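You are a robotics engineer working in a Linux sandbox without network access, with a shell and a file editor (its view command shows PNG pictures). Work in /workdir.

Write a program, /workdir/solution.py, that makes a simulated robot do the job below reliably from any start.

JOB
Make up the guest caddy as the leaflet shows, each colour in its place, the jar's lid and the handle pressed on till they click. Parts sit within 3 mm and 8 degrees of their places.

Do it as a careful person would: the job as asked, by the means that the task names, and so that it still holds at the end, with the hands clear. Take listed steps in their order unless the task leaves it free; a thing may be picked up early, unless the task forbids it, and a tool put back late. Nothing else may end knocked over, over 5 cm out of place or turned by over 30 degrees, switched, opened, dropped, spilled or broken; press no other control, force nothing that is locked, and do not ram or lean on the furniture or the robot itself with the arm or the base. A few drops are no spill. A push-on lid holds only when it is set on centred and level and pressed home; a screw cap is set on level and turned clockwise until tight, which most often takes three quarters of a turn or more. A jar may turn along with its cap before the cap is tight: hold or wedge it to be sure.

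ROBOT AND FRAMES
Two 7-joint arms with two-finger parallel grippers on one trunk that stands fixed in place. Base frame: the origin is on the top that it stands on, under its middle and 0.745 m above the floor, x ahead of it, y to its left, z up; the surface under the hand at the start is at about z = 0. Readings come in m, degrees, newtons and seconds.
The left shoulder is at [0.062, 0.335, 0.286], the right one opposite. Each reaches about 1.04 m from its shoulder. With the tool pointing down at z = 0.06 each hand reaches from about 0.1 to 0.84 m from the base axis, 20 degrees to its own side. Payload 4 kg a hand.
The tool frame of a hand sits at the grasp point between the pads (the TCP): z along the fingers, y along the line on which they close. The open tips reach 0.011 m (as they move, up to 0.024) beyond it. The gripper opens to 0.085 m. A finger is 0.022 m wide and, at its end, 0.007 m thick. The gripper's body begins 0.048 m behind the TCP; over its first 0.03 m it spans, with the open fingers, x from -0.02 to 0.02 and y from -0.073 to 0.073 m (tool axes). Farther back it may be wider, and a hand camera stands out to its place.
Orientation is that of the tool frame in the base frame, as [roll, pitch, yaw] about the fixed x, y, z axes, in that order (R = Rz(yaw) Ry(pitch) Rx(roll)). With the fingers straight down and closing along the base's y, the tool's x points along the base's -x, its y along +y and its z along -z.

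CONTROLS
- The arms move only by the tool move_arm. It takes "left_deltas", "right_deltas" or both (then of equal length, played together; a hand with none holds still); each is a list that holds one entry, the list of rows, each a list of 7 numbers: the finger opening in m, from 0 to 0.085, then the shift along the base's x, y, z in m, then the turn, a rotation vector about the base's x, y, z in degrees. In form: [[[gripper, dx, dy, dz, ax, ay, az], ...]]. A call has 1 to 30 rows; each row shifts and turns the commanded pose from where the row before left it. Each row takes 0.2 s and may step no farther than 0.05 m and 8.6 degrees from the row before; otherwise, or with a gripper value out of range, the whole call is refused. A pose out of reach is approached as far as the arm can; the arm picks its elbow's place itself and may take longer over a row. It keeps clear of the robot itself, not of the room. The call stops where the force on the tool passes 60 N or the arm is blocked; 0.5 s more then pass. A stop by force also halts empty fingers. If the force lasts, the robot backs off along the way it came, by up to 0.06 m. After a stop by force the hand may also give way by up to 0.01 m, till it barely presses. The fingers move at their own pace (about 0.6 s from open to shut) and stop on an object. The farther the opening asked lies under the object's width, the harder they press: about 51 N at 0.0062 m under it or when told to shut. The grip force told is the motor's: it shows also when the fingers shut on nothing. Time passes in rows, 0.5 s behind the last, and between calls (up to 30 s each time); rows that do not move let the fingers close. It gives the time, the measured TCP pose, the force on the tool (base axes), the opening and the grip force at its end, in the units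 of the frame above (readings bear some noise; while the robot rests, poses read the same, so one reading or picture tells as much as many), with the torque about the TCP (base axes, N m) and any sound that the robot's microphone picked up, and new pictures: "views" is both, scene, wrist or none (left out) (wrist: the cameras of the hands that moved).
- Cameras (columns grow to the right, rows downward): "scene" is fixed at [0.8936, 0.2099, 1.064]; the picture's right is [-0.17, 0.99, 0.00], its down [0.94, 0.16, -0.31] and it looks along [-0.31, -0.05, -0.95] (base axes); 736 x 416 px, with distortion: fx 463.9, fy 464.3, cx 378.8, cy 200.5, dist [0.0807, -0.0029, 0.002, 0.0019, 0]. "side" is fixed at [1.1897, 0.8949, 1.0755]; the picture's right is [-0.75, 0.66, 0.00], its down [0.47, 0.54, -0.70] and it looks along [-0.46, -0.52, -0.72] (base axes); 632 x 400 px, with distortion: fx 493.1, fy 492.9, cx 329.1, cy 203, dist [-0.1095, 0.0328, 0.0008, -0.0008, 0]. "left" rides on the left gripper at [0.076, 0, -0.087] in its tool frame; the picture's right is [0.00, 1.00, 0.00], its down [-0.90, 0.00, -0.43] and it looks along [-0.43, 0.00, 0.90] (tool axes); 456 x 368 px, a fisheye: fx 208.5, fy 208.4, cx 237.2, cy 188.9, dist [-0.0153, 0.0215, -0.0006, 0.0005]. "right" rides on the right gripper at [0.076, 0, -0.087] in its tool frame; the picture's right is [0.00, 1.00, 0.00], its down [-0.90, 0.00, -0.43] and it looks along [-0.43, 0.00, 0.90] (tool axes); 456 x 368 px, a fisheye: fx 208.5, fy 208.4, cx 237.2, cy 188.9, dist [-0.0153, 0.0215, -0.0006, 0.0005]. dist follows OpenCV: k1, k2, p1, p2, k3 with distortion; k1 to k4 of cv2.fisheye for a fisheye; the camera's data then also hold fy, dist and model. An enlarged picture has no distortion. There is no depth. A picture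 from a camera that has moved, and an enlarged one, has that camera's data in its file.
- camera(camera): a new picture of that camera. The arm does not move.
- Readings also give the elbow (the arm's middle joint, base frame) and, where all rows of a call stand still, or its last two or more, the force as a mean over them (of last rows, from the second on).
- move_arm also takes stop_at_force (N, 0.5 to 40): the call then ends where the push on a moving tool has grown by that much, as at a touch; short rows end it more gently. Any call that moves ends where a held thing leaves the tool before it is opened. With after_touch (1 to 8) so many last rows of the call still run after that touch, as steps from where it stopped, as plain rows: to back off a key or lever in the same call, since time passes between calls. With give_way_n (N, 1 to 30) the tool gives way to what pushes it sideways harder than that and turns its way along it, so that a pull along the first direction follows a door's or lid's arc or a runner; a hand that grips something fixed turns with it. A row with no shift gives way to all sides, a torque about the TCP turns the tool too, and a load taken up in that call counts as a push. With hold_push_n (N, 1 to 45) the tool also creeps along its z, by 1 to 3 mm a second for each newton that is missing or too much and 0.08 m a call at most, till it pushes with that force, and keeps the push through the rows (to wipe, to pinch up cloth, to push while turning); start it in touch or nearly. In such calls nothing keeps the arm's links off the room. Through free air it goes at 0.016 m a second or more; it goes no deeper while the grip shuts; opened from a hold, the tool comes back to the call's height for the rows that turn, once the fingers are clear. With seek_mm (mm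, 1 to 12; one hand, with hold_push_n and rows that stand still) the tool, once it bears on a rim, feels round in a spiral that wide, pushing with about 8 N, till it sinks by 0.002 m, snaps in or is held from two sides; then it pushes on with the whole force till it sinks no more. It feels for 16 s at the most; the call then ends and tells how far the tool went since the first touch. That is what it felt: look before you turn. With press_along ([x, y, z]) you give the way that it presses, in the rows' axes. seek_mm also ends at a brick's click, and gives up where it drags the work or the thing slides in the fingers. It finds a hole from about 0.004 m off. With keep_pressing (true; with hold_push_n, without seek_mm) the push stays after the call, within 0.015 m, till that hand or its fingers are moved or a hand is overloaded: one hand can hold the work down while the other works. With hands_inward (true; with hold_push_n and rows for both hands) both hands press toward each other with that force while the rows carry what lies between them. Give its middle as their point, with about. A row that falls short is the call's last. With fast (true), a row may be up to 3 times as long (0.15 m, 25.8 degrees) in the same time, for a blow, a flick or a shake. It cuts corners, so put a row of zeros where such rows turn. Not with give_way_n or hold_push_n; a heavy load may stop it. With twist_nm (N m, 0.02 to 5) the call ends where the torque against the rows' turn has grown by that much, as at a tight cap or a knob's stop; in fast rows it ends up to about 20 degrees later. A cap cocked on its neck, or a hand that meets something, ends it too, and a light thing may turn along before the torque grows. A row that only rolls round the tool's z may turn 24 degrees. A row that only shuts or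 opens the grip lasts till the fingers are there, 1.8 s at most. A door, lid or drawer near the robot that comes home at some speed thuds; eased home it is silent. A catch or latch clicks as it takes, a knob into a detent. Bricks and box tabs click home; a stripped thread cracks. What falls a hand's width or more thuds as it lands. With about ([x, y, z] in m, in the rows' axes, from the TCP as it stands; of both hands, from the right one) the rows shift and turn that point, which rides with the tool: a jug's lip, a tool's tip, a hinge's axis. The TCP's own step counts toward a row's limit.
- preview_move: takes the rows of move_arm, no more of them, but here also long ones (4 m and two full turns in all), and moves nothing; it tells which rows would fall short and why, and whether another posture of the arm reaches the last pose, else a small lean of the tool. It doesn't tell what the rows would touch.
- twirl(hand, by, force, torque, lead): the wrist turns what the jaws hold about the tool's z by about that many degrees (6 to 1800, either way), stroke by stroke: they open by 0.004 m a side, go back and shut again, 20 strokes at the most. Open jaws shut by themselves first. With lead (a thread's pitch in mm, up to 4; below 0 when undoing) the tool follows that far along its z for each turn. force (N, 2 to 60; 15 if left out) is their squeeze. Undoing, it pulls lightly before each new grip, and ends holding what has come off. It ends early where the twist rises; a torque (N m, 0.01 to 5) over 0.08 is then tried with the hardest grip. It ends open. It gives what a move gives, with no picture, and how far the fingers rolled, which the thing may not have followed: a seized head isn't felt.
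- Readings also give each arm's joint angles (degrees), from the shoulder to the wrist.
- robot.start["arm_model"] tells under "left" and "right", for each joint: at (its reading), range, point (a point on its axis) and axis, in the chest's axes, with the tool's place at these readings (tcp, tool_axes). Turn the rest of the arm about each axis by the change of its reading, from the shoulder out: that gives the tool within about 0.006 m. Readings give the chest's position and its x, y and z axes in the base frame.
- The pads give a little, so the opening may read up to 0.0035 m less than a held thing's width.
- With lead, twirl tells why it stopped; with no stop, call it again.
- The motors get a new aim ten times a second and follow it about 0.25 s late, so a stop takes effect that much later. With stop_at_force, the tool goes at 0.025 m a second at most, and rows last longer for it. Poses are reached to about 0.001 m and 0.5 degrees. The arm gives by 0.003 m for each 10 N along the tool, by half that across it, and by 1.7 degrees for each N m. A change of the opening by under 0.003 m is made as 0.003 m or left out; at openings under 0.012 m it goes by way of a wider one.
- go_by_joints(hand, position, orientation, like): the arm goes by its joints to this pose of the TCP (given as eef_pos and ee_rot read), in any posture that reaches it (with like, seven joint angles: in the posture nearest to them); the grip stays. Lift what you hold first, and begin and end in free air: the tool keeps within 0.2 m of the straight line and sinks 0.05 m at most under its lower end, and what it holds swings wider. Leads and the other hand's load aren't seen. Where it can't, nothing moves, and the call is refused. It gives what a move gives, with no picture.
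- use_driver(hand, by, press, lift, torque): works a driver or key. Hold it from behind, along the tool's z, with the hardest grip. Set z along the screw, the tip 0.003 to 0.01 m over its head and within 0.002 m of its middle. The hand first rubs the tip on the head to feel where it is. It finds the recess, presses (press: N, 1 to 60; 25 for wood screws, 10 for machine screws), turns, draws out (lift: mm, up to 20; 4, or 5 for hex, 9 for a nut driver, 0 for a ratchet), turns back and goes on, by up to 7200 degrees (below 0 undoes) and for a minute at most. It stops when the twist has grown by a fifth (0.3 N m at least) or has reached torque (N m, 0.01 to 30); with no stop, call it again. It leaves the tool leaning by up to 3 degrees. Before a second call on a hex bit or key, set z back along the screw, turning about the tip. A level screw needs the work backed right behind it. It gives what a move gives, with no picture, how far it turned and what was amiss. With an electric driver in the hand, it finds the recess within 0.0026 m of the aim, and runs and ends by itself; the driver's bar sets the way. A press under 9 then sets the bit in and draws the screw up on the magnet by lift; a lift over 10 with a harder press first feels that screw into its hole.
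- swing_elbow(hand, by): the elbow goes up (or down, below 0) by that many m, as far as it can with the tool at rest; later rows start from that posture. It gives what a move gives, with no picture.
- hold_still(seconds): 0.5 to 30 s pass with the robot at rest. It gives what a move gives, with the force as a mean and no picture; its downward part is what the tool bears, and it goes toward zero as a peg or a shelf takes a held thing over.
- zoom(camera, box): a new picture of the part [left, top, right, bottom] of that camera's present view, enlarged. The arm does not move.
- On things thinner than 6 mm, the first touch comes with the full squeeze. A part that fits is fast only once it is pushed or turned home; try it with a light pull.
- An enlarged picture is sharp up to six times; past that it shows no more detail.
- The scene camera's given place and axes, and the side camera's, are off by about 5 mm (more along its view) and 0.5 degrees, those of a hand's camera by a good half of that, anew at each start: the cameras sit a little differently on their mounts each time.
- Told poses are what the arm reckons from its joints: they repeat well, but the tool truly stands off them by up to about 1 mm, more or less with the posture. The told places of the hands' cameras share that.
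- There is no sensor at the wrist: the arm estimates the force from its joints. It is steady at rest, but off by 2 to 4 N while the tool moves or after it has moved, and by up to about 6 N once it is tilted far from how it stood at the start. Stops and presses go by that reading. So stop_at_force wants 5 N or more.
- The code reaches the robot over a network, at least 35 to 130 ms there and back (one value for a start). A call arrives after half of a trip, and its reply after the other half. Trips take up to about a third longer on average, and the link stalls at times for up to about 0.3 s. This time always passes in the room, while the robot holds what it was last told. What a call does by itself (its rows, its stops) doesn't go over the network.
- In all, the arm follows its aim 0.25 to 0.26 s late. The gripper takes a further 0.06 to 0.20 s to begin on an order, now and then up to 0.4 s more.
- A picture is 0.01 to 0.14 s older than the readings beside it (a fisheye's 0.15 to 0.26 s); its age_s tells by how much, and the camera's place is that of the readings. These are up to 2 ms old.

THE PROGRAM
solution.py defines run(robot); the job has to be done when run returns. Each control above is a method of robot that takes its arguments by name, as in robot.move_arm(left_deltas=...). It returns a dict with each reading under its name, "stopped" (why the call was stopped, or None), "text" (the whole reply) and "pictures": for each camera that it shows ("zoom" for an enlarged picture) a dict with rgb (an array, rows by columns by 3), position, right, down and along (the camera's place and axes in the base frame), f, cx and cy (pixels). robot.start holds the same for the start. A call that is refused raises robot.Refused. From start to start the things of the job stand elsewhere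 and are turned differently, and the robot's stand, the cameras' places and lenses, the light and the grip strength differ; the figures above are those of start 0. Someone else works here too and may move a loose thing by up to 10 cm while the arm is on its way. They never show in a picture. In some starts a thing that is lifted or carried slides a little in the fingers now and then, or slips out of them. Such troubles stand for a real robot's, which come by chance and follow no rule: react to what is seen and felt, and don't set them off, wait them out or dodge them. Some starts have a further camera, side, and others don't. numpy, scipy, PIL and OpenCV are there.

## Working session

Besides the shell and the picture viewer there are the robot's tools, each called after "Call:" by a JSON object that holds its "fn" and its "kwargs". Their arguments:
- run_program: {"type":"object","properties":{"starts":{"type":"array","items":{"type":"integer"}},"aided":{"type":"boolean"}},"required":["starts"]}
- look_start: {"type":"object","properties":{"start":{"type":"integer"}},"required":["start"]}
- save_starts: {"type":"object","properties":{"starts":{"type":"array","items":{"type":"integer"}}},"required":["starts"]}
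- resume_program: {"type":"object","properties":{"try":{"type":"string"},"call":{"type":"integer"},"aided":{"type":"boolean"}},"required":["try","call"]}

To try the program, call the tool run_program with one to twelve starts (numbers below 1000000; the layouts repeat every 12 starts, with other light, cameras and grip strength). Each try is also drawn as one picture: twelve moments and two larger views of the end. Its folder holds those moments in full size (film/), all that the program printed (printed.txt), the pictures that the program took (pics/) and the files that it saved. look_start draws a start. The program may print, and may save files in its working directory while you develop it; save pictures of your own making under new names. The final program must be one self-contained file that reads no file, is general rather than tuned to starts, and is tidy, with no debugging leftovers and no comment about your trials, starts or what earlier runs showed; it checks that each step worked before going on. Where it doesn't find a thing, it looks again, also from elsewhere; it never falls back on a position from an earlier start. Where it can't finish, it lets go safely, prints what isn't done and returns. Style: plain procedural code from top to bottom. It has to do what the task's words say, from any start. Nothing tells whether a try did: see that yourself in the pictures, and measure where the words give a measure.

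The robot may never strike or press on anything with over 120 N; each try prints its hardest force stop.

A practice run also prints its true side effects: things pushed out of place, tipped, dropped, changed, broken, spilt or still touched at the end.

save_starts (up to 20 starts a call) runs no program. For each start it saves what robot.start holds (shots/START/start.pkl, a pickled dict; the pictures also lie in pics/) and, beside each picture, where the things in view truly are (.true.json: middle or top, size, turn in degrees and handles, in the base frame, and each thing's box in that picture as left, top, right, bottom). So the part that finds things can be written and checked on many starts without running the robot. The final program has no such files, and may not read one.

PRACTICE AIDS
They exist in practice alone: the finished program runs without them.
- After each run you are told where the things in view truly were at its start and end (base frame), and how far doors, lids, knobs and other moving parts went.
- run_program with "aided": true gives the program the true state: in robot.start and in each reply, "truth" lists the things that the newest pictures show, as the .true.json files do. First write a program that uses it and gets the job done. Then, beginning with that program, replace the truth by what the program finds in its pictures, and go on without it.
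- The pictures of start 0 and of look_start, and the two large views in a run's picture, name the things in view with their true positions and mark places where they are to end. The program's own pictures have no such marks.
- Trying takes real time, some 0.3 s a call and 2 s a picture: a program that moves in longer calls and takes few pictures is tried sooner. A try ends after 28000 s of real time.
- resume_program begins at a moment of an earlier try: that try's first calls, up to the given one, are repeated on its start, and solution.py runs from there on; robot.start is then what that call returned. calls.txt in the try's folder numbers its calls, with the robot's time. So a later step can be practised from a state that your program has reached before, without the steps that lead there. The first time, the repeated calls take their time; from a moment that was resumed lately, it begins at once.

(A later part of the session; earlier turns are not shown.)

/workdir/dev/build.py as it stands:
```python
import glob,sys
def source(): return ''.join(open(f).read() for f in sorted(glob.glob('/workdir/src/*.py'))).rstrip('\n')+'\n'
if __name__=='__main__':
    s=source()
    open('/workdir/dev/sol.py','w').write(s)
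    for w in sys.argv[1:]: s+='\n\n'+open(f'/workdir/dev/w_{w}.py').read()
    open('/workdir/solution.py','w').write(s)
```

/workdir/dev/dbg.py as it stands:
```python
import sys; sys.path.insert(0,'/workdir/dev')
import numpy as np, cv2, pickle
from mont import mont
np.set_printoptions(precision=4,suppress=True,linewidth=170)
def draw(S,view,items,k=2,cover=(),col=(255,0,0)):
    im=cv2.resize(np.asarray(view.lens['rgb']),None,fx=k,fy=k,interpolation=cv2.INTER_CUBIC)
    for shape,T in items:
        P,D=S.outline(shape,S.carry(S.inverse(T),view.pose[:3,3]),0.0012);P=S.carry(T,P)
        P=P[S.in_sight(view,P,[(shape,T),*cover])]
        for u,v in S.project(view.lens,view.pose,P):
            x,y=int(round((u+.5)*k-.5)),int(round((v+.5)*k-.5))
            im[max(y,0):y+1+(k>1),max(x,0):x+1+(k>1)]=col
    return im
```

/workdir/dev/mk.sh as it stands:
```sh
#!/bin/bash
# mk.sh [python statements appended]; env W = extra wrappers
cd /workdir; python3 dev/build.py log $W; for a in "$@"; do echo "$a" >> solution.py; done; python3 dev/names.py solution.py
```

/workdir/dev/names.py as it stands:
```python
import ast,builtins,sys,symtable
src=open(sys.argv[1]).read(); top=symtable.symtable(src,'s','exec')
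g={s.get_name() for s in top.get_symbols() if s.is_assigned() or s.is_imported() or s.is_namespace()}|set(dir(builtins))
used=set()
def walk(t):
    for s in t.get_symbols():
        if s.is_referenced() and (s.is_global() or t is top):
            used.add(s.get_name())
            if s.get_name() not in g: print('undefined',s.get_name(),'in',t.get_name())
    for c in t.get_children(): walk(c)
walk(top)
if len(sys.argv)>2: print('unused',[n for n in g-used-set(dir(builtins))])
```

```bash
cd /workdir && cat src/40_plan.py
```

```text
# ---------------------------------------------------------------- choosing a grasp

# Headings of the jaws in a part's frame: closing along its x, along its y, or any way.
ALONG_X, ALONG_Y, ANY_WAY = (90, 270), (0, 180), range(0, 360, 15)

# Ways to take a part from its top, the better first: the headings of the jaws, the width between
# them, and where the finger tips' middle lies: y and z (mm).
GRIPS = {
    "long divider": [(ALONG_X, 6, y, 13) for y in (0, -15, 15, -52, 52)],
    "short divider": [(ALONG_X, 6, s * y, z) for y, z in ((19, 13), (28, 13), (45, 20)) for s in (-1, 1)],
    "bottle block": [(*across, 0, z) for z in (22, 32, 35.5) for across in ((ALONG_X, 58), (ALONG_Y, 82))],
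    "brush block": [(across, 58, 0, z) for z in (22, 32, 35.5) for across in (ALONG_X, ALONG_Y)],
    "dish": [(*across, 0, z) for z in (22, 32, 35.5) for across in ((ALONG_Y, 82), (ALONG_X, 58))],
    "bottle": [(ANY_WAY, 27, 0, 37), (ANY_WAY, 27, 0, 47), (ANY_WAY, 22, 0, 68)],
    "brush": [(ALONG_Y, 9.2, 0, 106)],
    "jar": [(ANY_WAY, 56, 0, z) for z in (32, 45.5)],
    "lid": [(ANY_WAY, 55, 0, 2.5)],
    "soap": [(*across, 0, z) for across in ((ALONG_X, 40), (ALONG_Y, 62)) for z in (7.5, 9.5)],
    "carton": [(ALONG_X, 55, 0, 50), (ALONG_X, 55, 0, 57), (ALONG_Y, 40, 0, 55)],
    "handle": [(ALONG_X, 18, 0, z) for z in (109, 115)],
}
BAR = 126

# Heights over a part's underside at which the finger tips are clear of what stands round its place (mm).
# A part that is held lower is let go there, well inside its place, and slides the last bit.
WALLS = {"bottle block": [35.5], "brush block": [35.5], "dish": [35.5], "jar": [35.5, 45.5], "bottle": [46]}


def first_plan(plans):
    return next(filter(None, plans), None)


def symmetries(kind):
    return [frame(yaw=yaw) for yaw in range(0, 360, 15 if kind in ROUND else 360 if kind == "brush" else 180)]


def grasps(part, lean):
    """The tool's poses in the part's frame, leaning by that much to either side, each with its width and rank.

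    The tool leans about the jaws' line, but about the bar on the handle.
    """
    for rank, (headings, width, y, z) in enumerate(GRIPS[part.kind]):
        z = max(z, (z if part.kind == "bottle" and width < 27 else 2.3) + 11 * np.sin(lean * DEG))
        pivot, axis = (BAR, 0) if part.kind == "handle" else (z, 1)
        for heading, side in product(headings, {lean, -lean}):
            tool = frame(0, y * MM, pivot * MM, heading) @ turned(1, 180) @ turned(axis, side)
            yield backed(tool, tip_of(width * MM) - (pivot - z) * MM), width * MM, rank


def side_grasps(part):
    """Like grasps, but from the side, for a slim part that lies: across a shaft or on a divider's edges."""
    if part.kind == "brush":
        upward = np.degrees(np.arctan2(part.pose[2, 1], part.pose[2, 0]))
        spots = [(frame(0, 0, z * MM, upward + spin), rank + abs(spin) / 30) for rank, z in enumerate((45, 25, 62))
                 for spin in (0, -15, 15, -30, 30)]
        width, rolls, depths, leans = 0.01, (0, 180), (0.009, 0.0037), (0, -25, 25)
    elif part.kind == "handle":
        spots = [(frame(0, y * MM, 0.125, yaw), abs(y) / 80) for y in (-75, 75, -100, 100) for yaw in (0, 180)]
        width, rolls, depths, leans = 0.008, (90, 270), (0.009, 0.005), (0,)
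    else:
        end, middle = bounds(SHAPES[part.kind])[1][1], middle_of(part)
        spots = [(frame(yaw=yaw) @ frame(0, s * share * end, 0.017), rank) for rank, share in enumerate((0.8, 0.67, 0.55))
                 for s in (-1, 1) for yaw in (0, 180)]
        slope = np.clip(90 - tilt_of(part.pose), -22, 22)
        depths = 0.009, np.clip(middle[2] - ground_under(middle) - 1.3 * MM, MM, 0.008)
        width, rolls, leans = 0.034, (90, 270), (0, slope, -slope) if abs(slope) > 6 else (0,)
    for (spot_, rank), roll, depth, lean in product(spots, rolls, depths, leans):
        tips = spot_ @ turned(1, lean - 90) @ frame(yaw=roll)
        yield backed(tips, tip_of(width) - depth), width, rank / 2 + abs(lean) / 25 + (depth < 0.009) / 2


def upper_faces(part):
    """Frames in a compact part's middle with z upward out of one of its faces and y along a span that fits the jaws.

    Each comes with the part's half sizes along its axes.
    """
    middle, half = bounds(SHAPES[part.kind])
    round_ = part.kind in ROUND
    upward = np.degrees(np.arctan2(part.pose[2, 1], part.pose[2, 0]))
    spins = (0,) if not round_ else (upward,) if 45 < tilt_of(part.pose) < 135 else (0, 30, 60)
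    for spin, turn in product(spins, Rotation.create_group("O")):
        face, sizes = frame(*middle, spin) @ twist(np.r_[0, 0, 0, turn.as_rotvec()]), np.abs(turn.inv().apply(half))
        if (part.pose @ face)[2, 2] > 0.65 and sizes[1] < 0.0415 and not (round_ and abs(face[2, 1]) > 0.5):
            yield face, sizes


def face_grasps(face, sizes, lean):
    """Like grasps, but from that face, and no deeper than the pads are long."""
    width, (sin, cos) = np.ceil(2 * sizes[1] / MM - 0.05) * MM, np.abs(turned(2, lean)[1, :2])
    depth = min(sizes[0] * sin + sizes[2] * cos, sizes[2] / cos + 0.015)
    return [(backed(face @ turned(1, 180 + lean), tip_of(width) - min(beyond, 0.036 - depth)), width, rank / 2)
            for rank, beyond in enumerate((0.008, 0.002, -0.005))]


def skin(shape):
    """Points all over the surface of a model's solid pieces."""
    found = []
    for piece in filter(extent, shape):
        middle, half = extent(piece)
        points = np.random.default_rng(0).uniform(-1, 1, (1200, 3))
        size = np.abs(points).max(1)
        if piece[0] in ("rod", "drum"):
            size = np.maximum(size, np.linalg.norm(np.delete(points, piece[4], 1), axis=1))
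        found.append(middle + half * points / size[:, None])
    return np.vstack(found)


def rough_grasps(part, lean):
    """Like grasps, but any by which the jaws would meet the part from opposite sides, however it lies."""
    points = carry(part.pose, skin(SHAPES[part.kind]))
    anchors = [carry(part.pose, middle + share * half * (half == half.max()))
               for middle, half in filter(None, map(extent, SHAPES[part.kind])) for share in (0, -0.7, 0.7)]
    for anchor, yaw, axis, side in product(anchors, range(0, 180, 15), (0, 1) if lean else (0,), {lean, -lean}):
        tips = frame(*anchor, yaw) @ turned(1, 180) @ turned(axis, side)
        x, y, z = carry(inverse(tips), points).T
        for depth in (0.009, 0.003, -0.006, -0.015):
            between = (np.abs(x) < 0.011) & (np.abs(y) < 0.06) & (z < depth)
            if between.sum() < 10:
                break
            low, high = y[between].min(), y[between].max()
            first, second = (np.c_[x, z][between & (np.abs(y - end) < MM)].mean(0) for end in (low, high))
            skew = np.linalg.norm(first - second) / (high - low)
            bite = min(min(0.011 - abs(aside), depth - ahead) for aside, ahead in (first, second))
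            tool = tips @ frame(0, (low + high) / 2, depth - tip_of(min(high - low, OPEN)))
            if high - low < 0.075 and skew < 0.7 and bite > 1.5 * MM and clearance(tool, high - low, high - low + 6 * MM, points) > MM:
                rank = 8 * skew + 0.012 / bite + lean / 30 + (high - low + np.linalg.norm(anchor - middle_of(part))) / 0.04
                yield from ((inverse(part.pose) @ tool @ frame(yaw=roll), high - low, rank) for roll in (0, 180))


def clearance(tool, width, opening, points):
    """The least gap between the points and the room that the hand sweeps on its way to that pose.

    A gap ahead of the hand counts fourfold, as the way in is watched by force.
    """
    tool = tool @ frame(z=tip_of(width) - tip_of(opening))
    local = tool[:3, :3].T @ (points - tool[:3, 3]).T
    x, y, z = local[:, (np.abs(local[0]) < 0.11) & (np.abs(local[1]) < 0.09) & (local[2] < tip_of(opening) + 3 * MM)]
    least = 0.01
    for _, middle, half in gripper_shape(opening):
        aside = np.maximum(np.abs(x - middle[0]) - half[0], np.abs(y - middle[1]) - half[1])
        least = np.maximum(aside, 4 * (z - middle[2] - half[2])).min(initial=least)
        low = carry(tool, middle)[2] - np.abs(tool[2, :3]) @ half
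        if low < 0.03:
            least = min(least, 4 * (low - ground_under(carry(tool, middle))))
    return least


def ease(hand, tool, width, opening, points):
    """How well the hand can work at a pose: above 0 if it can, and higher with room and reach to spare."""
    wound = abs(wrist_turn(hand, tool) + 180)
    if tool[2, 2] > -0.6 or wound > 160 or not (reaches(hand, tool) and reaches(hand, raised(tool, 0.06))):
        return -1.0
    gap = min(clearance(tool, width, opening, points) / MM, (leaflet_gap(hand, tool) - 0.055) / MM / 4)
    if gap < 0.3:
        return -1.0
    return 3 + min(gap, 5) - max(0, stretch(hand, tool) - 0.6) * 10 - max(0, wound - 110) / 60 - wound / 1000


def release_opening(width):
    return float(np.clip(width + 5 * MM, 0.013, OPEN))


def failures(part, hand, tool):
    """How often that hand has failed with the part at about that pose."""
    return sum(hand == other and np.linalg.norm((tool - pose)[:3, 3]) < 0.008 and abs(tool[:3, 1] @ pose[:3, 1]) > 0.94
               and tool[:3, 2] @ pose[:3, 2] > 0.98 for other, pose in part.failed)


def ways_to_take(part, pose, choices, hands):
    """Those of the grasps with which one of the hands can take the part at that pose, but for those that failed twice."""
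    points, ways = obstacles(part), []
    for hand, (grasp, width, rank) in product(hands, choices):
        failed = failures(part, hand, pose @ grasp)
        for opening in sorted({min(OPEN, width + 13 * MM), min(OPEN, width + 6 * MM)}, reverse=True):
            taking = ease(hand, pose @ grasp, width, opening, points)
            if taking > 0 and failed < 2:
                ways.append(SimpleNamespace(part=part, pose=pose, hand=hand, grasp=grasp, width=width, opening=opening,
                                            rank=rank + 1.5 * failed, taking=taking + 150 * (opening - width)))
    return ways


def best_plan(ways, goals, purpose):
    """The best pair of a way to take a part and a goal to put it at, or None."""
    points, best, known = ways and obstacles(ways[0].part, True), None, {}
    for way in ways:
        tips = carry(way.grasp, (0, 0, tip_of(way.width)))[2]
        for goal, wall in product(goals, WALLS.get(way.part.kind, [0]) if purpose == "place" else [0]):
            slide = max(0, wall * MM - tips)
            tool = raised(goal @ way.grasp, slide)
            key = (way.hand, way.width, *np.rint(tool[:3].ravel() * 5000).astype(int))
            if key not in known:
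                known[key] = ease(way.hand, tool, way.width, release_opening(way.width), points)
                known[key] /= 1 + failures(way.part, way.hand, tool)
            merit = min(way.taking, known[key] + 2) + 0.3 * (way.taking + known[key]) - way.rank - 30 * slide
            merit += (way.hand == state.working) / 2 - np.linalg.norm(turn_between(way.pose, goal)) / 150
            if known[key] > 0 and (not best or merit > best.merit):
                best = SimpleNamespace(**vars(way), goal=goal, slide=slide, merit=merit, purpose=purpose)
    return best


def goal_of(part):
    """Where a part is to be, given where the thing that takes it is."""
    if not part.host:
        return state.tray @ part.place
    return (part.host.pose if part.host.done else goal_of(part.host)) @ part.place


def direct_plan(part, pose, hands=HANDS):
    """A way to bring the part straight to its place. The handle is taken aslant, or its bar hides its legs from the camera."""
    goals = [goal_of(part) @ turn for turn in symmetries(part.kind)]
    leans = (15, 30, 45, 0) if part.kind == "handle" else (0,)
    return first_plan(best_plan(ways_to_take(part, pose, list(grasps(part, lean)), hands), goals, "place") for lean in leans)


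def free_spots(part, attitude=np.eye(4)):
    """Poses for the part on the mat with room round them, the best first and well apart."""
    handle = state.parts[-1]
    kept_free = [] if handle.stand is None else [top_points(SHAPES["handle"], handle.stand)]
    near, rest = cKDTree(np.vstack([obstacles(part, True), *kept_free])[:, :2]), lying(part.kind, attitude)
    x, y = np.meshgrid(np.arange(-0.11, 0.13, 0.02), np.arange(-0.38, 0.39, 0.02))
    footprint = top_points(SHAPES[part.kind], rest, 7 * MM)
    spots = []
    for yaw in (0,) if part.kind in ROUND and tilt_of(attitude) < 45 else (0, 90, 45, 135):
        points = np.c_[x.ravel(), y.ravel(), 0 * x.ravel()][:, None] + carry(frame(yaw=yaw), footprint)
        on_mat = (np.abs(points[..., :2] - (0.005, 0)) < (0.143, 0.404)).all(2)
        in_tray = (np.abs(points[..., :2]) < (0.08, 0.14)).all(2)
        room = near.query(carry(state.tray, points)[..., :2])[0].min(1) * (on_mat & ~in_tray).all(1)
        spots += [(min(r, 0.04) - 0.03 * np.hypot(a, b) - 0.2 * max(0, a - 0.06), a, b, yaw) for r, a, b in zip(room, x.flat, y.flat) if r > 0.01]
    chosen = []
    for _, a, b, yaw in sorted(spots, reverse=True):
        if all(np.hypot(a - other[0], b - other[1]) > 0.035 or yaw != other[3] for other in chosen):
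            chosen.append((a, b, 0, yaw))
    return [state.tray @ frame(*spot_) @ rest for spot_ in chosen]


def rests(part):
    """Poses in which the part can be left standing: in its own stand, or free on the mat if it stands by itself."""
    stand = [] if part.stand is None else [part.stand]
    return stand if part.kind in ("brush", "handle") else stand + free_spots(part)


def rest_plan(ways, rest):
    kind = "bottle" if ways[0].part.kind == "brush" else ways[0].part.kind
    return best_plan(ways, [rest @ turn for turn in symmetries(kind)], "rest")


def ferry_plan(part, hands=HANDS, shunned=(), berth=0.0):
    """A way to stand the part upright where a hand can take it from to its place, giving the shunned points that berth."""
    for lean in (0, 15, 30, 45)[part.kind == "handle":]:
        ways = sorted(ways_to_take(part, part.pose, list(grasps(part, lean)), hands), key=lambda way: way.rank - way.taking)
        places = [rest for rest in (rests(part) if ways else [])
                  if (np.linalg.norm((rest - part.pose)[:3, 3]) > 0.01 or tilt_of(part.pose) > 10)
                  and all(np.linalg.norm(rest[:2, 3] - point[:2]) > berth for point in shunned)
                  and any(stretch(way.hand, raised(rest, 0.1) @ turned(1, 180)) < 0.85 for way in ways)]
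        for rest in places[:60]:
            plan = rest_plan(ways[:40], rest)
            if plan and plan.merit > 5 and direct_plan(part, plan.goal):
                return plan
    return None


def offering_way(hand, part, grasp, inward):
    """The poses by which a hand turns from pointing down till it holds the part upright out to the other, or None.

    It ends pointing that many degrees inward from straight ahead.
    """
    side = np.sign(SHOULDER[hand][1])
    tool = frame(yaw=-side * inward - np.degrees(np.arctan2(grasp[1, 2], grasp[0, 2]))) @ grasp
    tool[:3, 3] = 0.42, -0.12 * side, max(0.29, 0.37 - sum(bounds(SHAPES[part.kind]))[2] + grasp[2, 3])
    down = Rotation.align_vectors([-UP], [tool[:3, 2]])[0].as_rotvec(degrees=True)
    poses = [stepped(tool, share * np.r_[0, 0.15 * side, 0, down]) for share in np.linspace(1, 0, 10)]
    return poses if all(reaches(hand, pose) and leaflet_gap(hand, pose) > 0.075 for pose in poses) else None


def taking_over_plan(part):
    """How the working hand can take the part from the other one. A divider is set down, to be taken afresh."""
    taker = [state.working]
    return "divider" in part.kind and ferry_plan(part, taker) or direct_plan(part, part.pose, taker)


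def supposing(parts, working, planner, **changes):
    """What the planner would come up with after those changes to the parts, with that hand at work."""
    before, worked = [vars(part).copy() for part in parts], state.working
    for part in parts:
        vars(part).update(changes)
    state.working = working
    plan = planner()
    for part, values in zip(parts, before):
        vars(part).update(values)
    state.working = worked
    return plan


def side_ways(part):
    """The ways to take a slim part that lies, the better first."""
    ways = ways_to_take(part, part.pose, list(side_grasps(part)), HANDS)
    return sorted(ways, key=lambda way: way.rank - way.taking + 3 * (way.hand == placing_hand(part)))


def offer_plan(part):
    """A way to take a slim part that lies, so that the other hand can then take it from its top."""
    for way, inward in product(side_ways(part)[:8], (90, 110, 70)):
        poses, in_hand = offering_way(way.hand, part, way.grasp, inward), inverse(way.grasp)
        if poses and supposing([part], other_hand(way.hand), lambda: taking_over_plan(part), hand=way.hand, width=way.width,
                               in_hand=in_hand, pose=poses[-1] @ in_hand):
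            return SimpleNamespace(**vars(way), merit=way.taking, purpose="offer", inward=inward)
    return None


def either_way(part, rest):
    """A resting pose, and the same turned end for end."""
    middle = frame(*carry(rest, bounds(SHAPES[part.kind])[0]))
    return [middle @ frame(yaw=yaw) @ inverse(middle) @ rest for yaw in (0, 180)]


def turning_moves(part):
    """The ways to take a tipped compact part by an upper face, each with the attitude in which to leave it.

    A part need only be rolled well past its balance and drops the rest of the way, so a pose comes
    with each: that in which it is let go, in the frame in which it will rest. The better moves come first.
    """
    moves = []
    for (face, sizes), lean in product(upper_faces(part), (0, 25, -25, 45, -45)):
        ways = ways_to_take(part, part.pose, face_grasps(face, sizes, lean), HANDS)
        for roll in (0, 52, -52, 70, -70, 90, -90):
            side = np.sign(roll)
            if ways and abs(lean + roll) < 53 and not 0 < abs(roll) < np.degrees(np.arctan2(sizes[0], sizes[2])) + 14:
                attitude, edge = turned(1, 90 * side) @ inverse(face), face @ frame(side * sizes[0], 0, -sizes[2])
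                upright = abs(attitude[2, 2]) if "block" in part.kind else attitude[2, 2]
                merit = max(way.taking - way.rank for way in ways) - (abs(lean) + abs(lean + roll)) / 40 + 20 * upright
                moves.append((merit, ways, upright > 0.9, attitude, edge @ turned(1, roll - 90 * side) @ inverse(edge)))
    return [move[1:] for move in sorted(moves, key=lambda move: -move[0])]


def turning_plan(part):
    """A way to roll a tipped compact part upright, or to move it so that it can then be stood upright.

    Failing that, any such move to a pose that it has not had yet.
    """
    fallback = None
    for ways, upright, attitude, release in turning_moves(part)[:24]:
        places = [rest for spot_ in free_spots(part, attitude)[:16] for rest in either_way(part, spot_)]
        places = [rest for rest in places if all(np.abs(rest - pose).max() > 0.03 for pose in part.visited)]
        for group in [places] if upright else [[rest] for rest in places]:
            plan = best_plan(ways, [rest @ release for rest in group], "rest")
            if plan and plan.merit > 5:
                fallback = fallback or plan
                if upright or supposing([part], plan.hand, lambda: ferry_plan(part), pose=group[0]):
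                    return plan
    return fallback


def placing_hand(part):
    return min(HANDS, key=lambda hand: np.linalg.norm(goal_of(part)[:3, 3] - SHOULDER[hand]))


def flat_attitude(part):
    """The attitude nearest to its present one in which a tipped part lies still."""
    up, half = part.pose[2, :3], bounds(SHAPES[part.kind])[1]
    if part.kind == "brush" or part.kind in ROUND and abs(up[2]) < 0.7 * (part.kind != "lid"):
        up = up * (1, 1, 0)
    else:
        up = up * (np.arange(3) == np.abs(up / (half ** 2 if part.kind in STANDS else 1)).argmax())
    along = np.eye(3)[np.argmax(half * (up == 0))]
    return twist(np.r_[0, 0, 0, Rotation.align_vectors([UP, (0, 1, 0)], [up, along], [np.inf, 1])[0].as_rotvec()])


def laying_plan(part, ways, purpose="rest"):
    """A way to lay the part on free mat: a slim one where the hand that is not to place it can take it up for the other."""
    giver, fallback = other_hand(placing_hand(part)), None
    for way in sorted(ways, key=lambda way: way.rank - way.taking)[:3]:
        for attitude in (flat_attitude(part), turned(1, 180) @ inverse(way.grasp)):
            spots = sorted(free_spots(part, attitude), key=lambda spot_: stretch(giver, frame(*spot_[:2, 3]) @ turned(1, 180)) > 0.66)
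            for plan in filter(None, (best_plan([way], either_way(part, spot_), purpose) for spot_ in spots[:12])):
                if part.kind not in STANDS or supposing([part], giver, lambda: offer_plan(part), pose=plan.goal):
                    return plan
                fallback = fallback or plan
    return fallback


def overhung(part):
    """Whether the handle would be in the way of lifting the part."""
    handle = state.parts[-1]
    if handle is part or handle.pose is None:
        return False
    own, over = top_points(SHAPES[part.kind], part.pose), top_points(SHAPES["handle"], handle.pose)
    return cKDTree(own[:, :2]).query(over[over[:, 2] > own[:, 2].max() + 0.01, :2])[0].min(initial=1) < 0.004


def own_plan(part):
    """The next move with the part itself toward its place, the simplest first."""
    if overhung(part):
        return None
    plan = direct_plan(part, part.pose) or ferry_plan(part)
    if part.kind in STANDS:
        return plan or offer_plan(part) or laying_plan(part, side_ways(part))
    return plan or (turning_plan(part) if tilt_of(part.pose) > 10 else None)


def salvage_plan(part):
    """A way to get a part that lies awkwardly onto free mat, by any grasp. A carton would not bear that."""
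    if overhung(part) or part.kind == "carton":
        return None
    choices = [choice for lean in (0, 20, 40) for choice in rough_grasps(part, lean)]
    return laying_plan(part, ways_to_take(part, part.pose, choices, HANDS), "salvage")


def nudging_plan(part):
    """A way to push a slim part that lies in a narrow place along its length, with shut fingers, to where it can be taken."""
    half = bounds(SHAPES[part.kind])[1]
    _, across, along = (part.pose[:3, :3] * half).T[np.argsort(half)]
    if part.kind not in STANDS or part.kind == "handle" or tilt_of(part.pose) < 45 or abs(along[2]) > 0.2 * half.max():
        return None
    points = obstacles(part)
    for length, axis in product((0.05, 0.08), (along, -along)):
        lane = frame(*middle_of(part) + axis, np.degrees(np.arctan2(axis[1], axis[0])))
        x, y, z = carry(inverse(lane), points).T
        goal, push = frame(*length * lane[:3, 0]) @ part.pose, (length + 0.006) * lane[:3, 0]
        if np.any((x > 0) & (x < length) & (np.abs(y) < max(np.median(half) - 7 * MM, 7 * MM)) & (z > -3 * MM)):
            continue
        backs = middle_of(part) - axis - 0.017 * lane[:3, 0] + np.outer((0, 0.6, -0.6), across)
        for back, hand, yaw in product(backs, HANDS, range(0, 360, 90)):
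            tool = pointing_down(*back[:2], max(back[2] - 5 * MM, ground_under(back) + MM) + tip_of(0), yaw_of(lane) + yaw)
            if all(ease(hand, frame(*share * push) @ tool, 0, 0, points) > 0 for share in np.linspace(0, 1, 5)):
                if supposing([part], hand, lambda: own_plan(part), pose=goal):
                    return SimpleNamespace(part=part, hand=hand, tool=tool, push=push, goal=goal, purpose="nudge")
                break
    return None


def clearing_plan(part, planner):
    """A way to stand elsewhere one of the neighbours that keep the planner from a plan for the part.

    The handle stands nowhere but on its stands or loosely in its sockets.
    """
    def works_without(absent):
        return supposing(absent, state.working, lambda: planner(part), pose=None)

    points = middle_of(part), goal_of(part)[:3, 3]
    loose = [other for other in state.parts if other is not part and other.pose is not None and not other.done]
    gaps = [cKDTree(top_points(SHAPES[other.kind], other.pose)[:, :2]).query(np.array(points)[:, :2])[0].min() for other in loose]
    blocking = [loose[k] for k in np.argsort(gaps)[4::-1] if gaps[k] < 0.2]
    if not blocking or not works_without(blocking):
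        return None
    for other in blocking.copy():
        rest = [kept for kept in blocking if kept is not other]
        blocking = rest if rest and works_without(rest) else blocking
    return first_plan(ferry_plan(other) or direct_plan(other, other.pose) if other.kind == "handle" else
                      ferry_plan(other, HANDS, points, berth) for berth in (0.13, 0.085) for other in blocking)


def next_plan(part):
    return (own_plan(part) or clearing_plan(part, own_plan) or salvage_plan(part) or clearing_plan(part, salvage_plan)
            or nudging_plan(part) or clearing_plan(part, nudging_plan))
```

```bash
cd /workdir && for d in runs/042_*; do echo "== $d"; tail -3 $d/solution.py | cut -c1-200; grep -n "plan \|find_again\|nudg\|DROP\|FAILED" $d/log.txt | cut -c1-160 | head -12; done
```

```text
== runs/042_start1034
        pickle.dump({k: v for k, v in vars(state).items() if k not in ('robot', 'now')}, open(f'failed_{state.parts.index(part):02d}.pkl', 'wb'))
        if 'divider' in part.kind: raise
RATE=0; FORCE={'long divider':['lift'],'left short divider':['travel']}; STOP=2
53:[73] plan long divider place right 0.006 0.019 15.3156
58:[92] DROP long divider
69:[100] find_again long divider 1.0 [122.36  -1.07  -0.45  -0.18  -0.     0.01]
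71:[100] plan long divider place right 0.006 0.019 15.8151
101:[155] plan left short divider place right 0.006 0.019 14.1697
106:[176] DROP left short divider
119:[196] find_again left short divider 0.9805 [  16.56 -111.56   43.55   53.77   94.47  -41.02]
121:[196] plan left short divider offer right 0.034 0.047 4.5975
132:[227] find_again left short divider 0.894 [  15.88 -111.59   43.5    53.31   93.98  -41.21]
134:[227] plan left short divider salvage right 0.0342 0.0472 1.8722
142:[256] plan left short divider offer left 0.034 0.04 4.3009
151:[285] plan over ('rest', np.float64(14.299373686196745), array([0.  , 0.02, 0.04]))
== runs/042_start1038
        pickle.dump({k: v for k, v in vars(state).items() if k not in ('robot', 'now')}, open(f'failed_{state.parts.index(part):02d}.pkl', 'wb'))
        if 'divider' in part.kind: raise
RATE=0; FORCE={'long divider':['lift'],'left short divider':['travel']}; STOP=2
56:[77] plan long divider place right 0.006 0.019 15.3152
60:[96] DROP long divider
71:[104] find_again long divider 1.0 [123.54  -0.44  -0.21   0.04  -0.36   0.  ]
73:[104] plan long divider place right 0.006 0.019 15.8142
105:[154] plan left short divider place right 0.006 0.019 14.1699
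126:[177] find_again left short divider 0.8627 [  60.61 -254.51   -0.92   -0.05   -0.02   -0.07]
128:[177] plan left short divider place right 0.006 0.019 14.1693
== runs/042_start1040
        pickle.dump({k: v for k, v in vars(state).items() if k not in ('robot', 'now')}, open(f'failed_{state.parts.index(part):02d}.pkl', 'wb'))
        if 'divider' in part.kind: raise
RATE=0; FORCE={'long divider':['lift'],'left short divider':['travel']}; STOP=2
53:[74] plan long divider place left 0.006 0.019 14.9075
57:[94] DROP long divider
71:[114] find_again long divider 0.9631 [ 123.71    0.31   15.03   -0.12 -109.75    0.43]
73:[114] FAILED long divider there is no way to take the long divider
== runs/042_start1041
        pickle.dump({k: v for k, v in vars(state).items() if k not in ('robot', 'now')}, open(f'failed_{state.parts.index(part):02d}.pkl', 'wb'))
        if 'divider' in part.kind: raise
RATE=0; FORCE={'long divider':['lift'],'left short divider':['travel']}; STOP=2
57:[79] plan long divider place left 0.006 0.019 14.9031
62:[99] DROP long divider
78:[121] find_again long divider 0.9403 [ 124.73   -0.11    6.29  131.97   -0.26 -122.03]
80:[121] FAILED long divider there is no way to take the long divider
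== runs/042_start1043
        pickle.dump({k: v for k, v in vars(state).items() if k not in ('robot', 'now')}, open(f'failed_{state.parts.index(part):02d}.pkl', 'wb'))
        if 'divider' in part.kind: raise
RATE=0; FORCE={'long divider':['lift'],'left short divider':['travel']}; STOP=2
53:[74] plan long divider place left 0.006 0.019 14.8731
58:[93] DROP long divider
69:[101] find_again long divider 1.0 [122.67   0.28  -0.13   0.06   0.45   0.04]
71:[101] plan long divider place left 0.006 0.019 15.3707
102:[150] plan left short divider place left 0.006 0.012 12.4834
106:[166] DROP left short divider
119:[187] find_again left short divider 0.9177 [  22.   -110.27   41.45  -98.76  -46.07  -87.14]
121:[187] plan left short divider salvage left 0.0344 0.0474 2.9112
132:[218] plan left short divider offer left 0.034 0.047 6.35
139:[226] plan left short divider offer left 0.034 0.04 8.3967
152:[249] find_again left short divider 0.9859 [126.48  -0.59   3.58  -2.02 -89.05  -2.63]
154:[249] plan left short divider offer left 0.034 0.04 6.0942
== runs/042_start1049
        pickle.dump({k: v for k, v in vars(state).items() if k not in ('robot', 'now')}, open(f'failed_{state.parts.index(part):02d}.pkl', 'wb'))
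        if 'divider' in part.kind: raise
RATE=0; FORCE={'long divider':['lift'],'left short divider':['travel']}; STOP=2
53:[75] plan long divider place right 0.006 0.019 15.3068
58:[94] DROP long divider
69:[102] find_again long divider 1.0 [124.48  -0.06  -0.17  -0.15  -0.52   0.  ]
71:[102] plan long divider place right 0.006 0.019 15.8056
101:[151] plan left short divider place right 0.006 0.019 15.1694
106:[171] DROP left short divider
117:[189] find_again left short divider 0.9225 [  47.12 -208.37    2.92 -123.23    3.63  127.72]
119:[189] FAILED left short divider there is no way to take the left short divider
```

```bash
cd /workdir && cat src/30_motion.py
```

```text
# ---------------------------------------------------------------- moving

SLIDE = 0.016


def tool_pose(hand):
    pose = np.eye(4)
    pose[:3, :3] = Rotation.from_euler("xyz", state.now[hand + "_ee_rot"], degrees=True).as_matrix()
    pose[:3, 3] = state.now[hand + "_eef_pos"]
    return pose


def other_hand(hand):
    return HANDS[hand == "left"]


def width_of(hand):
    return float(np.clip(state.now[hand + "_width"], 0, OPEN))


def step_between(start, end):
    return np.r_[end[:3, 3] - start[:3, 3], turn_between(start, end)]


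def stepped(pose, step):
    """The pose shifted by step[:3] and turned in its place by step[3:] (degrees), in base axes."""
    pose = pose.copy()
    pose[:3, :3] = Rotation.from_rotvec(step[3:], degrees=True).as_matrix() @ pose[:3, :3]
    pose[:3, 3] += step[:3]
    return pose


def send(hand, steps, **options):
    """One call of the arm, with the opening that the hand was last given. Returns why it stopped."""
    rows = [[float(state.opening[hand]), *map(float, step)] for step in steps]
    ask("move_arm", **{hand + "_deltas": [rows]}, views="none", **options)
    return state.now["stopped"]


def wrist_of(pose):
    return carry(pose, (0, 0, -HAND_LENGTH))


def high_elbow(hand, pose):
    """The highest place that the elbow can have with the tool at that pose."""
    axis = wrist_of(pose) - SHOULDER[hand]
    length = np.linalg.norm(axis)
    axis, along = axis / length, (UPPER_ARM ** 2 - FOREARM ** 2 + length ** 2) / (2 * length)
    up = UP - axis[2] * axis
    return SHOULDER[hand] + along * axis + np.sqrt(max(UPPER_ARM ** 2 - along ** 2, 0)) * up / np.linalg.norm(up)


def lift_elbow(hand):
    """Swings the elbow back up when it has sagged to the side, where the arm could brush the leaflet."""
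    elbow, axis = state.now[hand + "_elbow"] - SHOULDER[hand], wrist_of(tool_pose(hand)) - SHOULDER[hand]
    axis /= np.linalg.norm(axis)
    out = elbow - (elbow @ axis) * axis
    sag = np.linalg.norm(out) * np.hypot(*axis[:2]) - out[2]
    if sag > 0.012:
        ask("swing_elbow", hand=hand, by=float(min(sag, 0.3)))


def spaced(poses):
    """The steps from pose to pose, cut to what the arm takes in one row."""
    steps = []
    for step in map(step_between, poses, poses[1:]):
        count = int(max(np.linalg.norm(step[:3]) / 0.035, np.linalg.norm(step[3:]) / 7)) + 1
        steps += [step / count] * count
    return steps


def follow(hand, poses):
    """Moves the tool through free air, straight from pose to pose. Returns why it stopped, if it did."""
    path = list(accumulate(spaced([tool_pose(hand), *poses]), stepped, initial=tool_pose(hand)))
    for leg in np.array_split(path[1:], len(path) // 18 + 1):
        if send(hand, spaced([tool_pose(hand), *leg])):
            return state.now["stopped"]
        lift_elbow(hand)
    return None


def settle(hand, goal, within=0.25):
    """Brings the tool exactly to a pose in free air, to within so many mm. Returns whether it came close.

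    The arm skips steps under a millimetre or half a degree, so it goes out and comes back.
    """
    detour = np.array([3 * MM, 3 * MM, 5 * MM, 1.5, 1.5, 1.5])
    for _ in range(5):
        miss = step_between(tool_pose(hand), goal)
        if np.abs(miss[:3] * (1, 1, 0.5)).max() < within * MM and np.abs(miss[3:]).max() < within / 2:
            break
        path = [tool_pose(hand), stepped(goal, detour), raised(goal, detour[2]), raised(goal, detour[2] / 2), goal, goal]
        if send(hand, spaced(path)):
            break
    return at_pose(hand, goal, 2.5)


def creep(hand, shift, force):
    """Goes by that shift, slowly at both ends, or till it meets that force. Returns why it stopped, if it did."""
    depth = np.linalg.norm(shift)
    shares = np.ones(int(np.clip(depth / (2.2 * MM), 1, 26)))
    shares[8:-4] += max(0, depth / (2.2 * MM) - len(shares)) / max(1, len(shares) - 12)
    return send(hand, np.outer(shares / shares.sum(), np.r_[shift, 0, 0, 0]), stop_at_force=force)


def draw(hand, shift):
    """Goes by that shift at an easy pace, as out of a hole."""
    count = int(np.linalg.norm(shift) / 0.008) + 1
    return send(hand, np.tile(np.r_[shift, 0, 0, 0] / count, (count, 1)))


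def pause(hand):
    send(hand, np.zeros((2, 6)))


def set_opening(hand, opening):
    state.opening[hand] = float(np.clip(opening, 0, OPEN))
    pause(hand)


def bearing(hand, point):
    return np.degrees(np.arctan2(*(point[:2] - SHOULDER[hand][:2])[::-1]))


def wrist_turn(hand, pose):
    """The tool's heading from the arm's line, from -360 to 0; the wrist's stop lies at both ends."""
    return (yaw_of(pose) - bearing(hand, wrist_of(pose))) % 360 - 360


def stretch(hand, pose):
    return np.linalg.norm(wrist_of(pose) - SHOULDER[hand])


def reaches(hand, pose):
    """Whether the arm gets there with its elbow up, clear of the robot, and its wrist's joints clear of their stops."""
    if not 0.3 < stretch(hand, pose) < ARM_REACH or stretch(other_hand(hand), pose) < 0.25:
        return False
    elbow = high_elbow(hand, pose)
    x, y, z = (wrist_of(pose) - elbow) @ pose[:3, :3] / FOREARM
    return np.hypot(*elbow[:2]) > 0.16 and -0.38 < z < 0.97 and abs(np.arctan2(y, x)) < 160 * DEG


def leaflet_gap(hand, pose):
    """How near the middle line of the arm comes to the leaflet."""
    joints = carry(inverse(table_frame()), [SHOULDER[hand], high_elbow(hand, pose), wrist_of(pose)])
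    return LEAFLET.query(np.linspace(joints[:2], joints[1:], 15))[0].min()


def top_points(shape, pose, spacing=3 * MM):
    """Points all over the upward faces of a model."""
    found = []
    for piece in filter(extent, shape):
        middle, half = extent(piece)
        k = np.abs(pose[2, :3]).argmax()
        spans = [np.linspace(-h, h, int(2 * h / spacing) + 2) for h in half]
        spans[k] = half[k] * np.sign(pose[2, k])
        points = np.stack(np.meshgrid(*spans), -1).reshape(-1, 3)
        if piece[0] in ("rod", "drum") and piece[4] == k:
            flat = np.arange(3) != k
            points[:, flat] *= piece[2] / np.maximum(np.linalg.norm(points[:, flat], axis=1), piece[2])[:, None]
        found.append(middle + points)
    return carry(pose, np.vstack(found))


def frame_points(shape):
    """Points along the edges of the boxes round a model's pieces."""
    boxes = [("box", *extent(piece)) for piece in shape if extent(piece)]
    return outline(boxes, None, 0.012)[0]


def standing_models(without=None):
    """Model and pose of the tray and of every part that has been found and is not in a hand."""
    parts = [p for p in state.parts if p.pose is not None and p is not without and not p.hand]
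    return [(SHAPES["tray"], state.tray)] + [(SHAPES[p.kind], p.pose) for p in parts]


def load_of(hand):
    return next((part for part in state.parts if part.hand == hand), None)


def obstacles(without=None, later=False):
    """Points on top of all that the working hand has to keep clear of: now also the other hand with a load, but not later."""
    models = standing_models(without) + [(STANDS["tray"], state.tray)]
    models += [(STANDS[part.kind], part.stand) for part in state.parts if part.stand is not None]
    for part in state.parts:
        if part.hand not in (None, state.working) and not later:
            models.append((gripper_shape(part.width), part.pose @ inverse(part.in_hand)))
            models += [(SHAPES[part.kind], part.pose)] * (part is not without)
    leaflet = [carry(table_frame(), LEAFLET.data - (back, 0, 0)) for back in (0, 0.05, 0.1)]
    return np.vstack([top_points(*model) for model in models] + leaflet)


def route(hand, goal, grounds):
    """Poses from here to the goal, high enough for the hand and its load, which may slide, to clear the ground."""
    start, load = tool_pose(hand), load_of(hand)
    body = frame_points(gripper_shape(state.opening[hand]))
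    if load:
        carried = carry(load.in_hand, frame_points(SHAPES[load.kind]))
        body = np.vstack([body, carried, carried - SLIDE * start[2, :3]])
    roll = state.now[hand + "_joint angles"][6]
    turn, told_turn = wrist_turn(hand, start), -180 - roll if hand == "left" else roll - 180
    turn += 360 * round((told_turn - turn) / 360)
    spin = bearing(hand, wrist_of(goal)) + wrist_turn(hand, goal) - bearing(hand, wrist_of(start)) - turn
    rest = step_between(stepped(start, np.r_[0, 0, 0, 0, 0, spin]), goal)
    count = int(max(np.linalg.norm(rest[:2]) / 0.025, abs(spin) / 6, np.linalg.norm(rest[3:]) / 4)) + 2
    poses = [stepped(stepped(stepped(start, np.r_[0, 0, 0, 0, 0, spin]), rest * share),
                     np.r_[0, 0, 0, 0, 0, spin * (share - 1)]) for share in np.linspace(0, 1, count)]
    heights = []
    for pose in poses:
        points = carry(pose, body)
        cells = np.clip((points[:, :2] / 0.005 + 250).astype(int), 0, 499)
        heights.append(pose[2, 3] + (grounds[cells[:, 0], cells[:, 1]] - points[:, 2]).max() + 0.015)
    heights[0], heights[-1] = max(heights[0], start[2, 3]), max(heights[-1], goal[2, 3])
    heights = np.minimum(np.maximum.accumulate(heights), np.maximum.accumulate(heights[::-1])[::-1])
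    return [raised(pose, height - pose[2, 3]) for pose, height in zip(poses, heights)] + [goal]


def ground_map():
    """Heights of all that stands on the table, in cells of 5 mm, spread by a safe margin."""
    grounds = np.full((500, 500), state.least_height, np.float32)
    points = obstacles()
    cells = np.clip((points[:, :2] / 0.005 + 250).astype(int), 0, 499)
    np.maximum.at(grounds, tuple(cells.T), points[:, 2])
    return cv2.dilate(grounds, cv2.getStructuringElement(cv2.MORPH_ELLIPSE, (11, 11)))


def parking_pose(hand):
    side = np.sign(SHOULDER[hand][1])
    return pointing_down(0.38, side * 0.6, 0.36, side * 40 - 90)


def unwind(hand):
    """Lifts the hand high and parks it by the arm's joints, so that the arm has its plain posture whatever it had."""
    start, park = tool_pose(hand), raised(parking_pose(hand), 0.08)
    plain = [-40, 15, 0, 65, 0, 100, -90 * float(np.sign(SHOULDER[hand][1]))]
    for share in (0, 0.5, 1):
        follow(hand, [frame(*(park - start)[:3, 3] * (share, share, 1)) @ start])
        with suppress(state.robot.Refused):
            return ask("go_by_joints", hand=hand, position=park[:3, 3].tolist(), like=plain,
                       orientation=Rotation.from_matrix(park[:3, :3]).as_euler("xyz", degrees=True).tolist())


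def at_pose(hand, goal, within):
    """Whether the tool is at a pose, to within so many mm and degrees."""
    return np.abs(step_between(tool_pose(hand), goal) / (MM, MM, MM, 1, 1, 1)).max() < within


def travel(hand, goal):
    """Goes to the goal over all that is in the way, and higher after a stop. Ends early if the load is lost."""
    for extra in (0, 0.04, 0.08):
        stop = follow(hand, route(hand, goal, ground_map() + extra))
        note('   at', hand, np.abs(step_between(tool_pose(hand), goal) / (MM, MM, MM, 1, 1, 1)).max(), state.now[hand + "_joint angles"])
        if not stop and not extra and not at_pose(hand, goal, 12):
            unwind(hand)
        elif not stop or "left the tool" in stop:
            return
    raise Stuck("the arm is blocked")


def use(hand):
    """Makes this the working hand and gets the other one out of its way, unless that holds a part out to it."""
    if state.working not in (None, hand) and not load_of(state.working):
        travel(state.working, parking_pose(state.working))
    state.working = hand


def viewing_pose(hand, point, height, turn, ahead=0.03):
    """A pose from which the hand's camera sees the point, with the wrist turned that far."""
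    pose = pointing_down(*point[:2], height, bearing(hand, point) + turn)
    pose = pose @ frame(-ahead)
    away = pose[:2, 3] - SHOULDER[hand][:2]
    limit = np.sqrt((ARM_REACH - 0.003) ** 2 - (height + HAND_LENGTH - SHOULDER[hand][2]) ** 2)
    pose[:2, 3] = SHOULDER[hand][:2] + away * np.clip(np.linalg.norm(away), 0.3, limit) / np.linalg.norm(away)
    return pose


# ---------------------------------------------------------------- truing the cameras on the tray

def see_tray(camera, cover=()):
    """The tray's pose as a camera sees it, how well the model fits, and the view.

    One edge of a wall is easily taken for the other, so the fit is also tried a wall's thickness aside.
    """
    shape = SHAPES["tray"]
    view = look_at(camera, box_round(shape, state.tray, 0.03))
    pose = fit(shape, state.tray, [view], (28, 28, 12, 1, 1, 5), cover=cover)[0]
    fits = [fit(shape, pose @ frame(x, y), [view], (5, 5, 5, 0.6, 0.6, 1), cover=cover)
            for x, y in product((0, -0.009, 0.009), repeat=2)]
    return (*max(fits, key=lambda found: found[1]), view)


def true_hand_camera(hand):
    """Finds how the camera sits on the hand, and the tray's place, from looks at four headings."""
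    shape = SHAPES["tray"]
    marks = np.array([(x, y, 0.03) for x in (-0.07, 0, 0.07) for y in (-0.13, 0, 0.13)])
    fits = []
    for turn, along in ((-45, 0.05), (-135, -0.05), (-225, 0.05), (-315, -0.05)):
        travel(hand, viewing_pose(hand, carry(state.tray, (0, along, 0)), 0.21, turn))
        pause(hand)
        fits.append(see_tray(hand))
        if fits[-1][1] > SEEN:
            state.tray = frame(*fits[-1][0][:2, 3], MAT_Z, yaw_of(fits[-1][0]))
    views = [view for _, _, view in fits]
    for doubt in ((4, 4, 3, 0.6, 0.6, 0.8), (2, 2, 2, 0.5, 0.5, 0.5), (1, 1, 1, 0.3, 0.3, 0.3)):
        least = max(SEEN, max(support for _, support, _ in fits) - 0.13)
        sights = [(view, project(view.lens, view.pose, carry(pose, marks))) for pose, support, view in fits if support > least]
        if len(sights) < 3:
            return False

        def misses(guess):
            points = carry(state.tray @ frame(guess[6], guess[7], 0, guess[8]), marks)
            pixels = [project(view.lens, view.told @ twist(guess[:6]), points) - seen for view, seen in sights]
            return np.r_[np.ravel(pixels), guess[:3] / (5 * MM), guess[3:6] / (0.5 * DEG)]

        guess = least_squares(misses, np.zeros(9), loss="soft_l1", f_scale=0.5).x
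        state.mount[hand], state.tray = twist(guess[:6]), state.tray @ frame(guess[6], guess[7], 0, guess[8])
        for view in views:
            view.pose = view.told @ state.mount[hand]
        fits = [(*fit(shape, state.tray, [view], doubt), view) for view in views]
    for view in views:
        note_mat_colour(view)
    note('trued', hand, guess[:3] / MM, guess[3:6] / DEG, np.abs(misses(np.r_[guess[:6], 0, 0, 0])).max(), [round(f[1], 2) for f in fits])
    return np.abs(guess[3:6]).max() < 1.3 * DEG


def true_fixed_camera(camera):
    seen, support, view = see_tray(camera)
    if support > SEEN:
        view.pose = state.tray @ inverse(seen) @ view.pose
        state.mount[camera] = inverse(view.told) @ view.pose
        note_mat_colour(view)
    return support > SEEN
```

```bash
cd /workdir && W=stress dev/mk.sh "RATE=0; FORCE={'long divider':['lift'],'left short divider':['travel']}; STOP=2" && tail -2 solution.py
```

```text
        if 'divider' in part.kind: raise
RATE=0; FORCE={'long divider':['lift'],'left short divider':['travel']}; STOP=2
```

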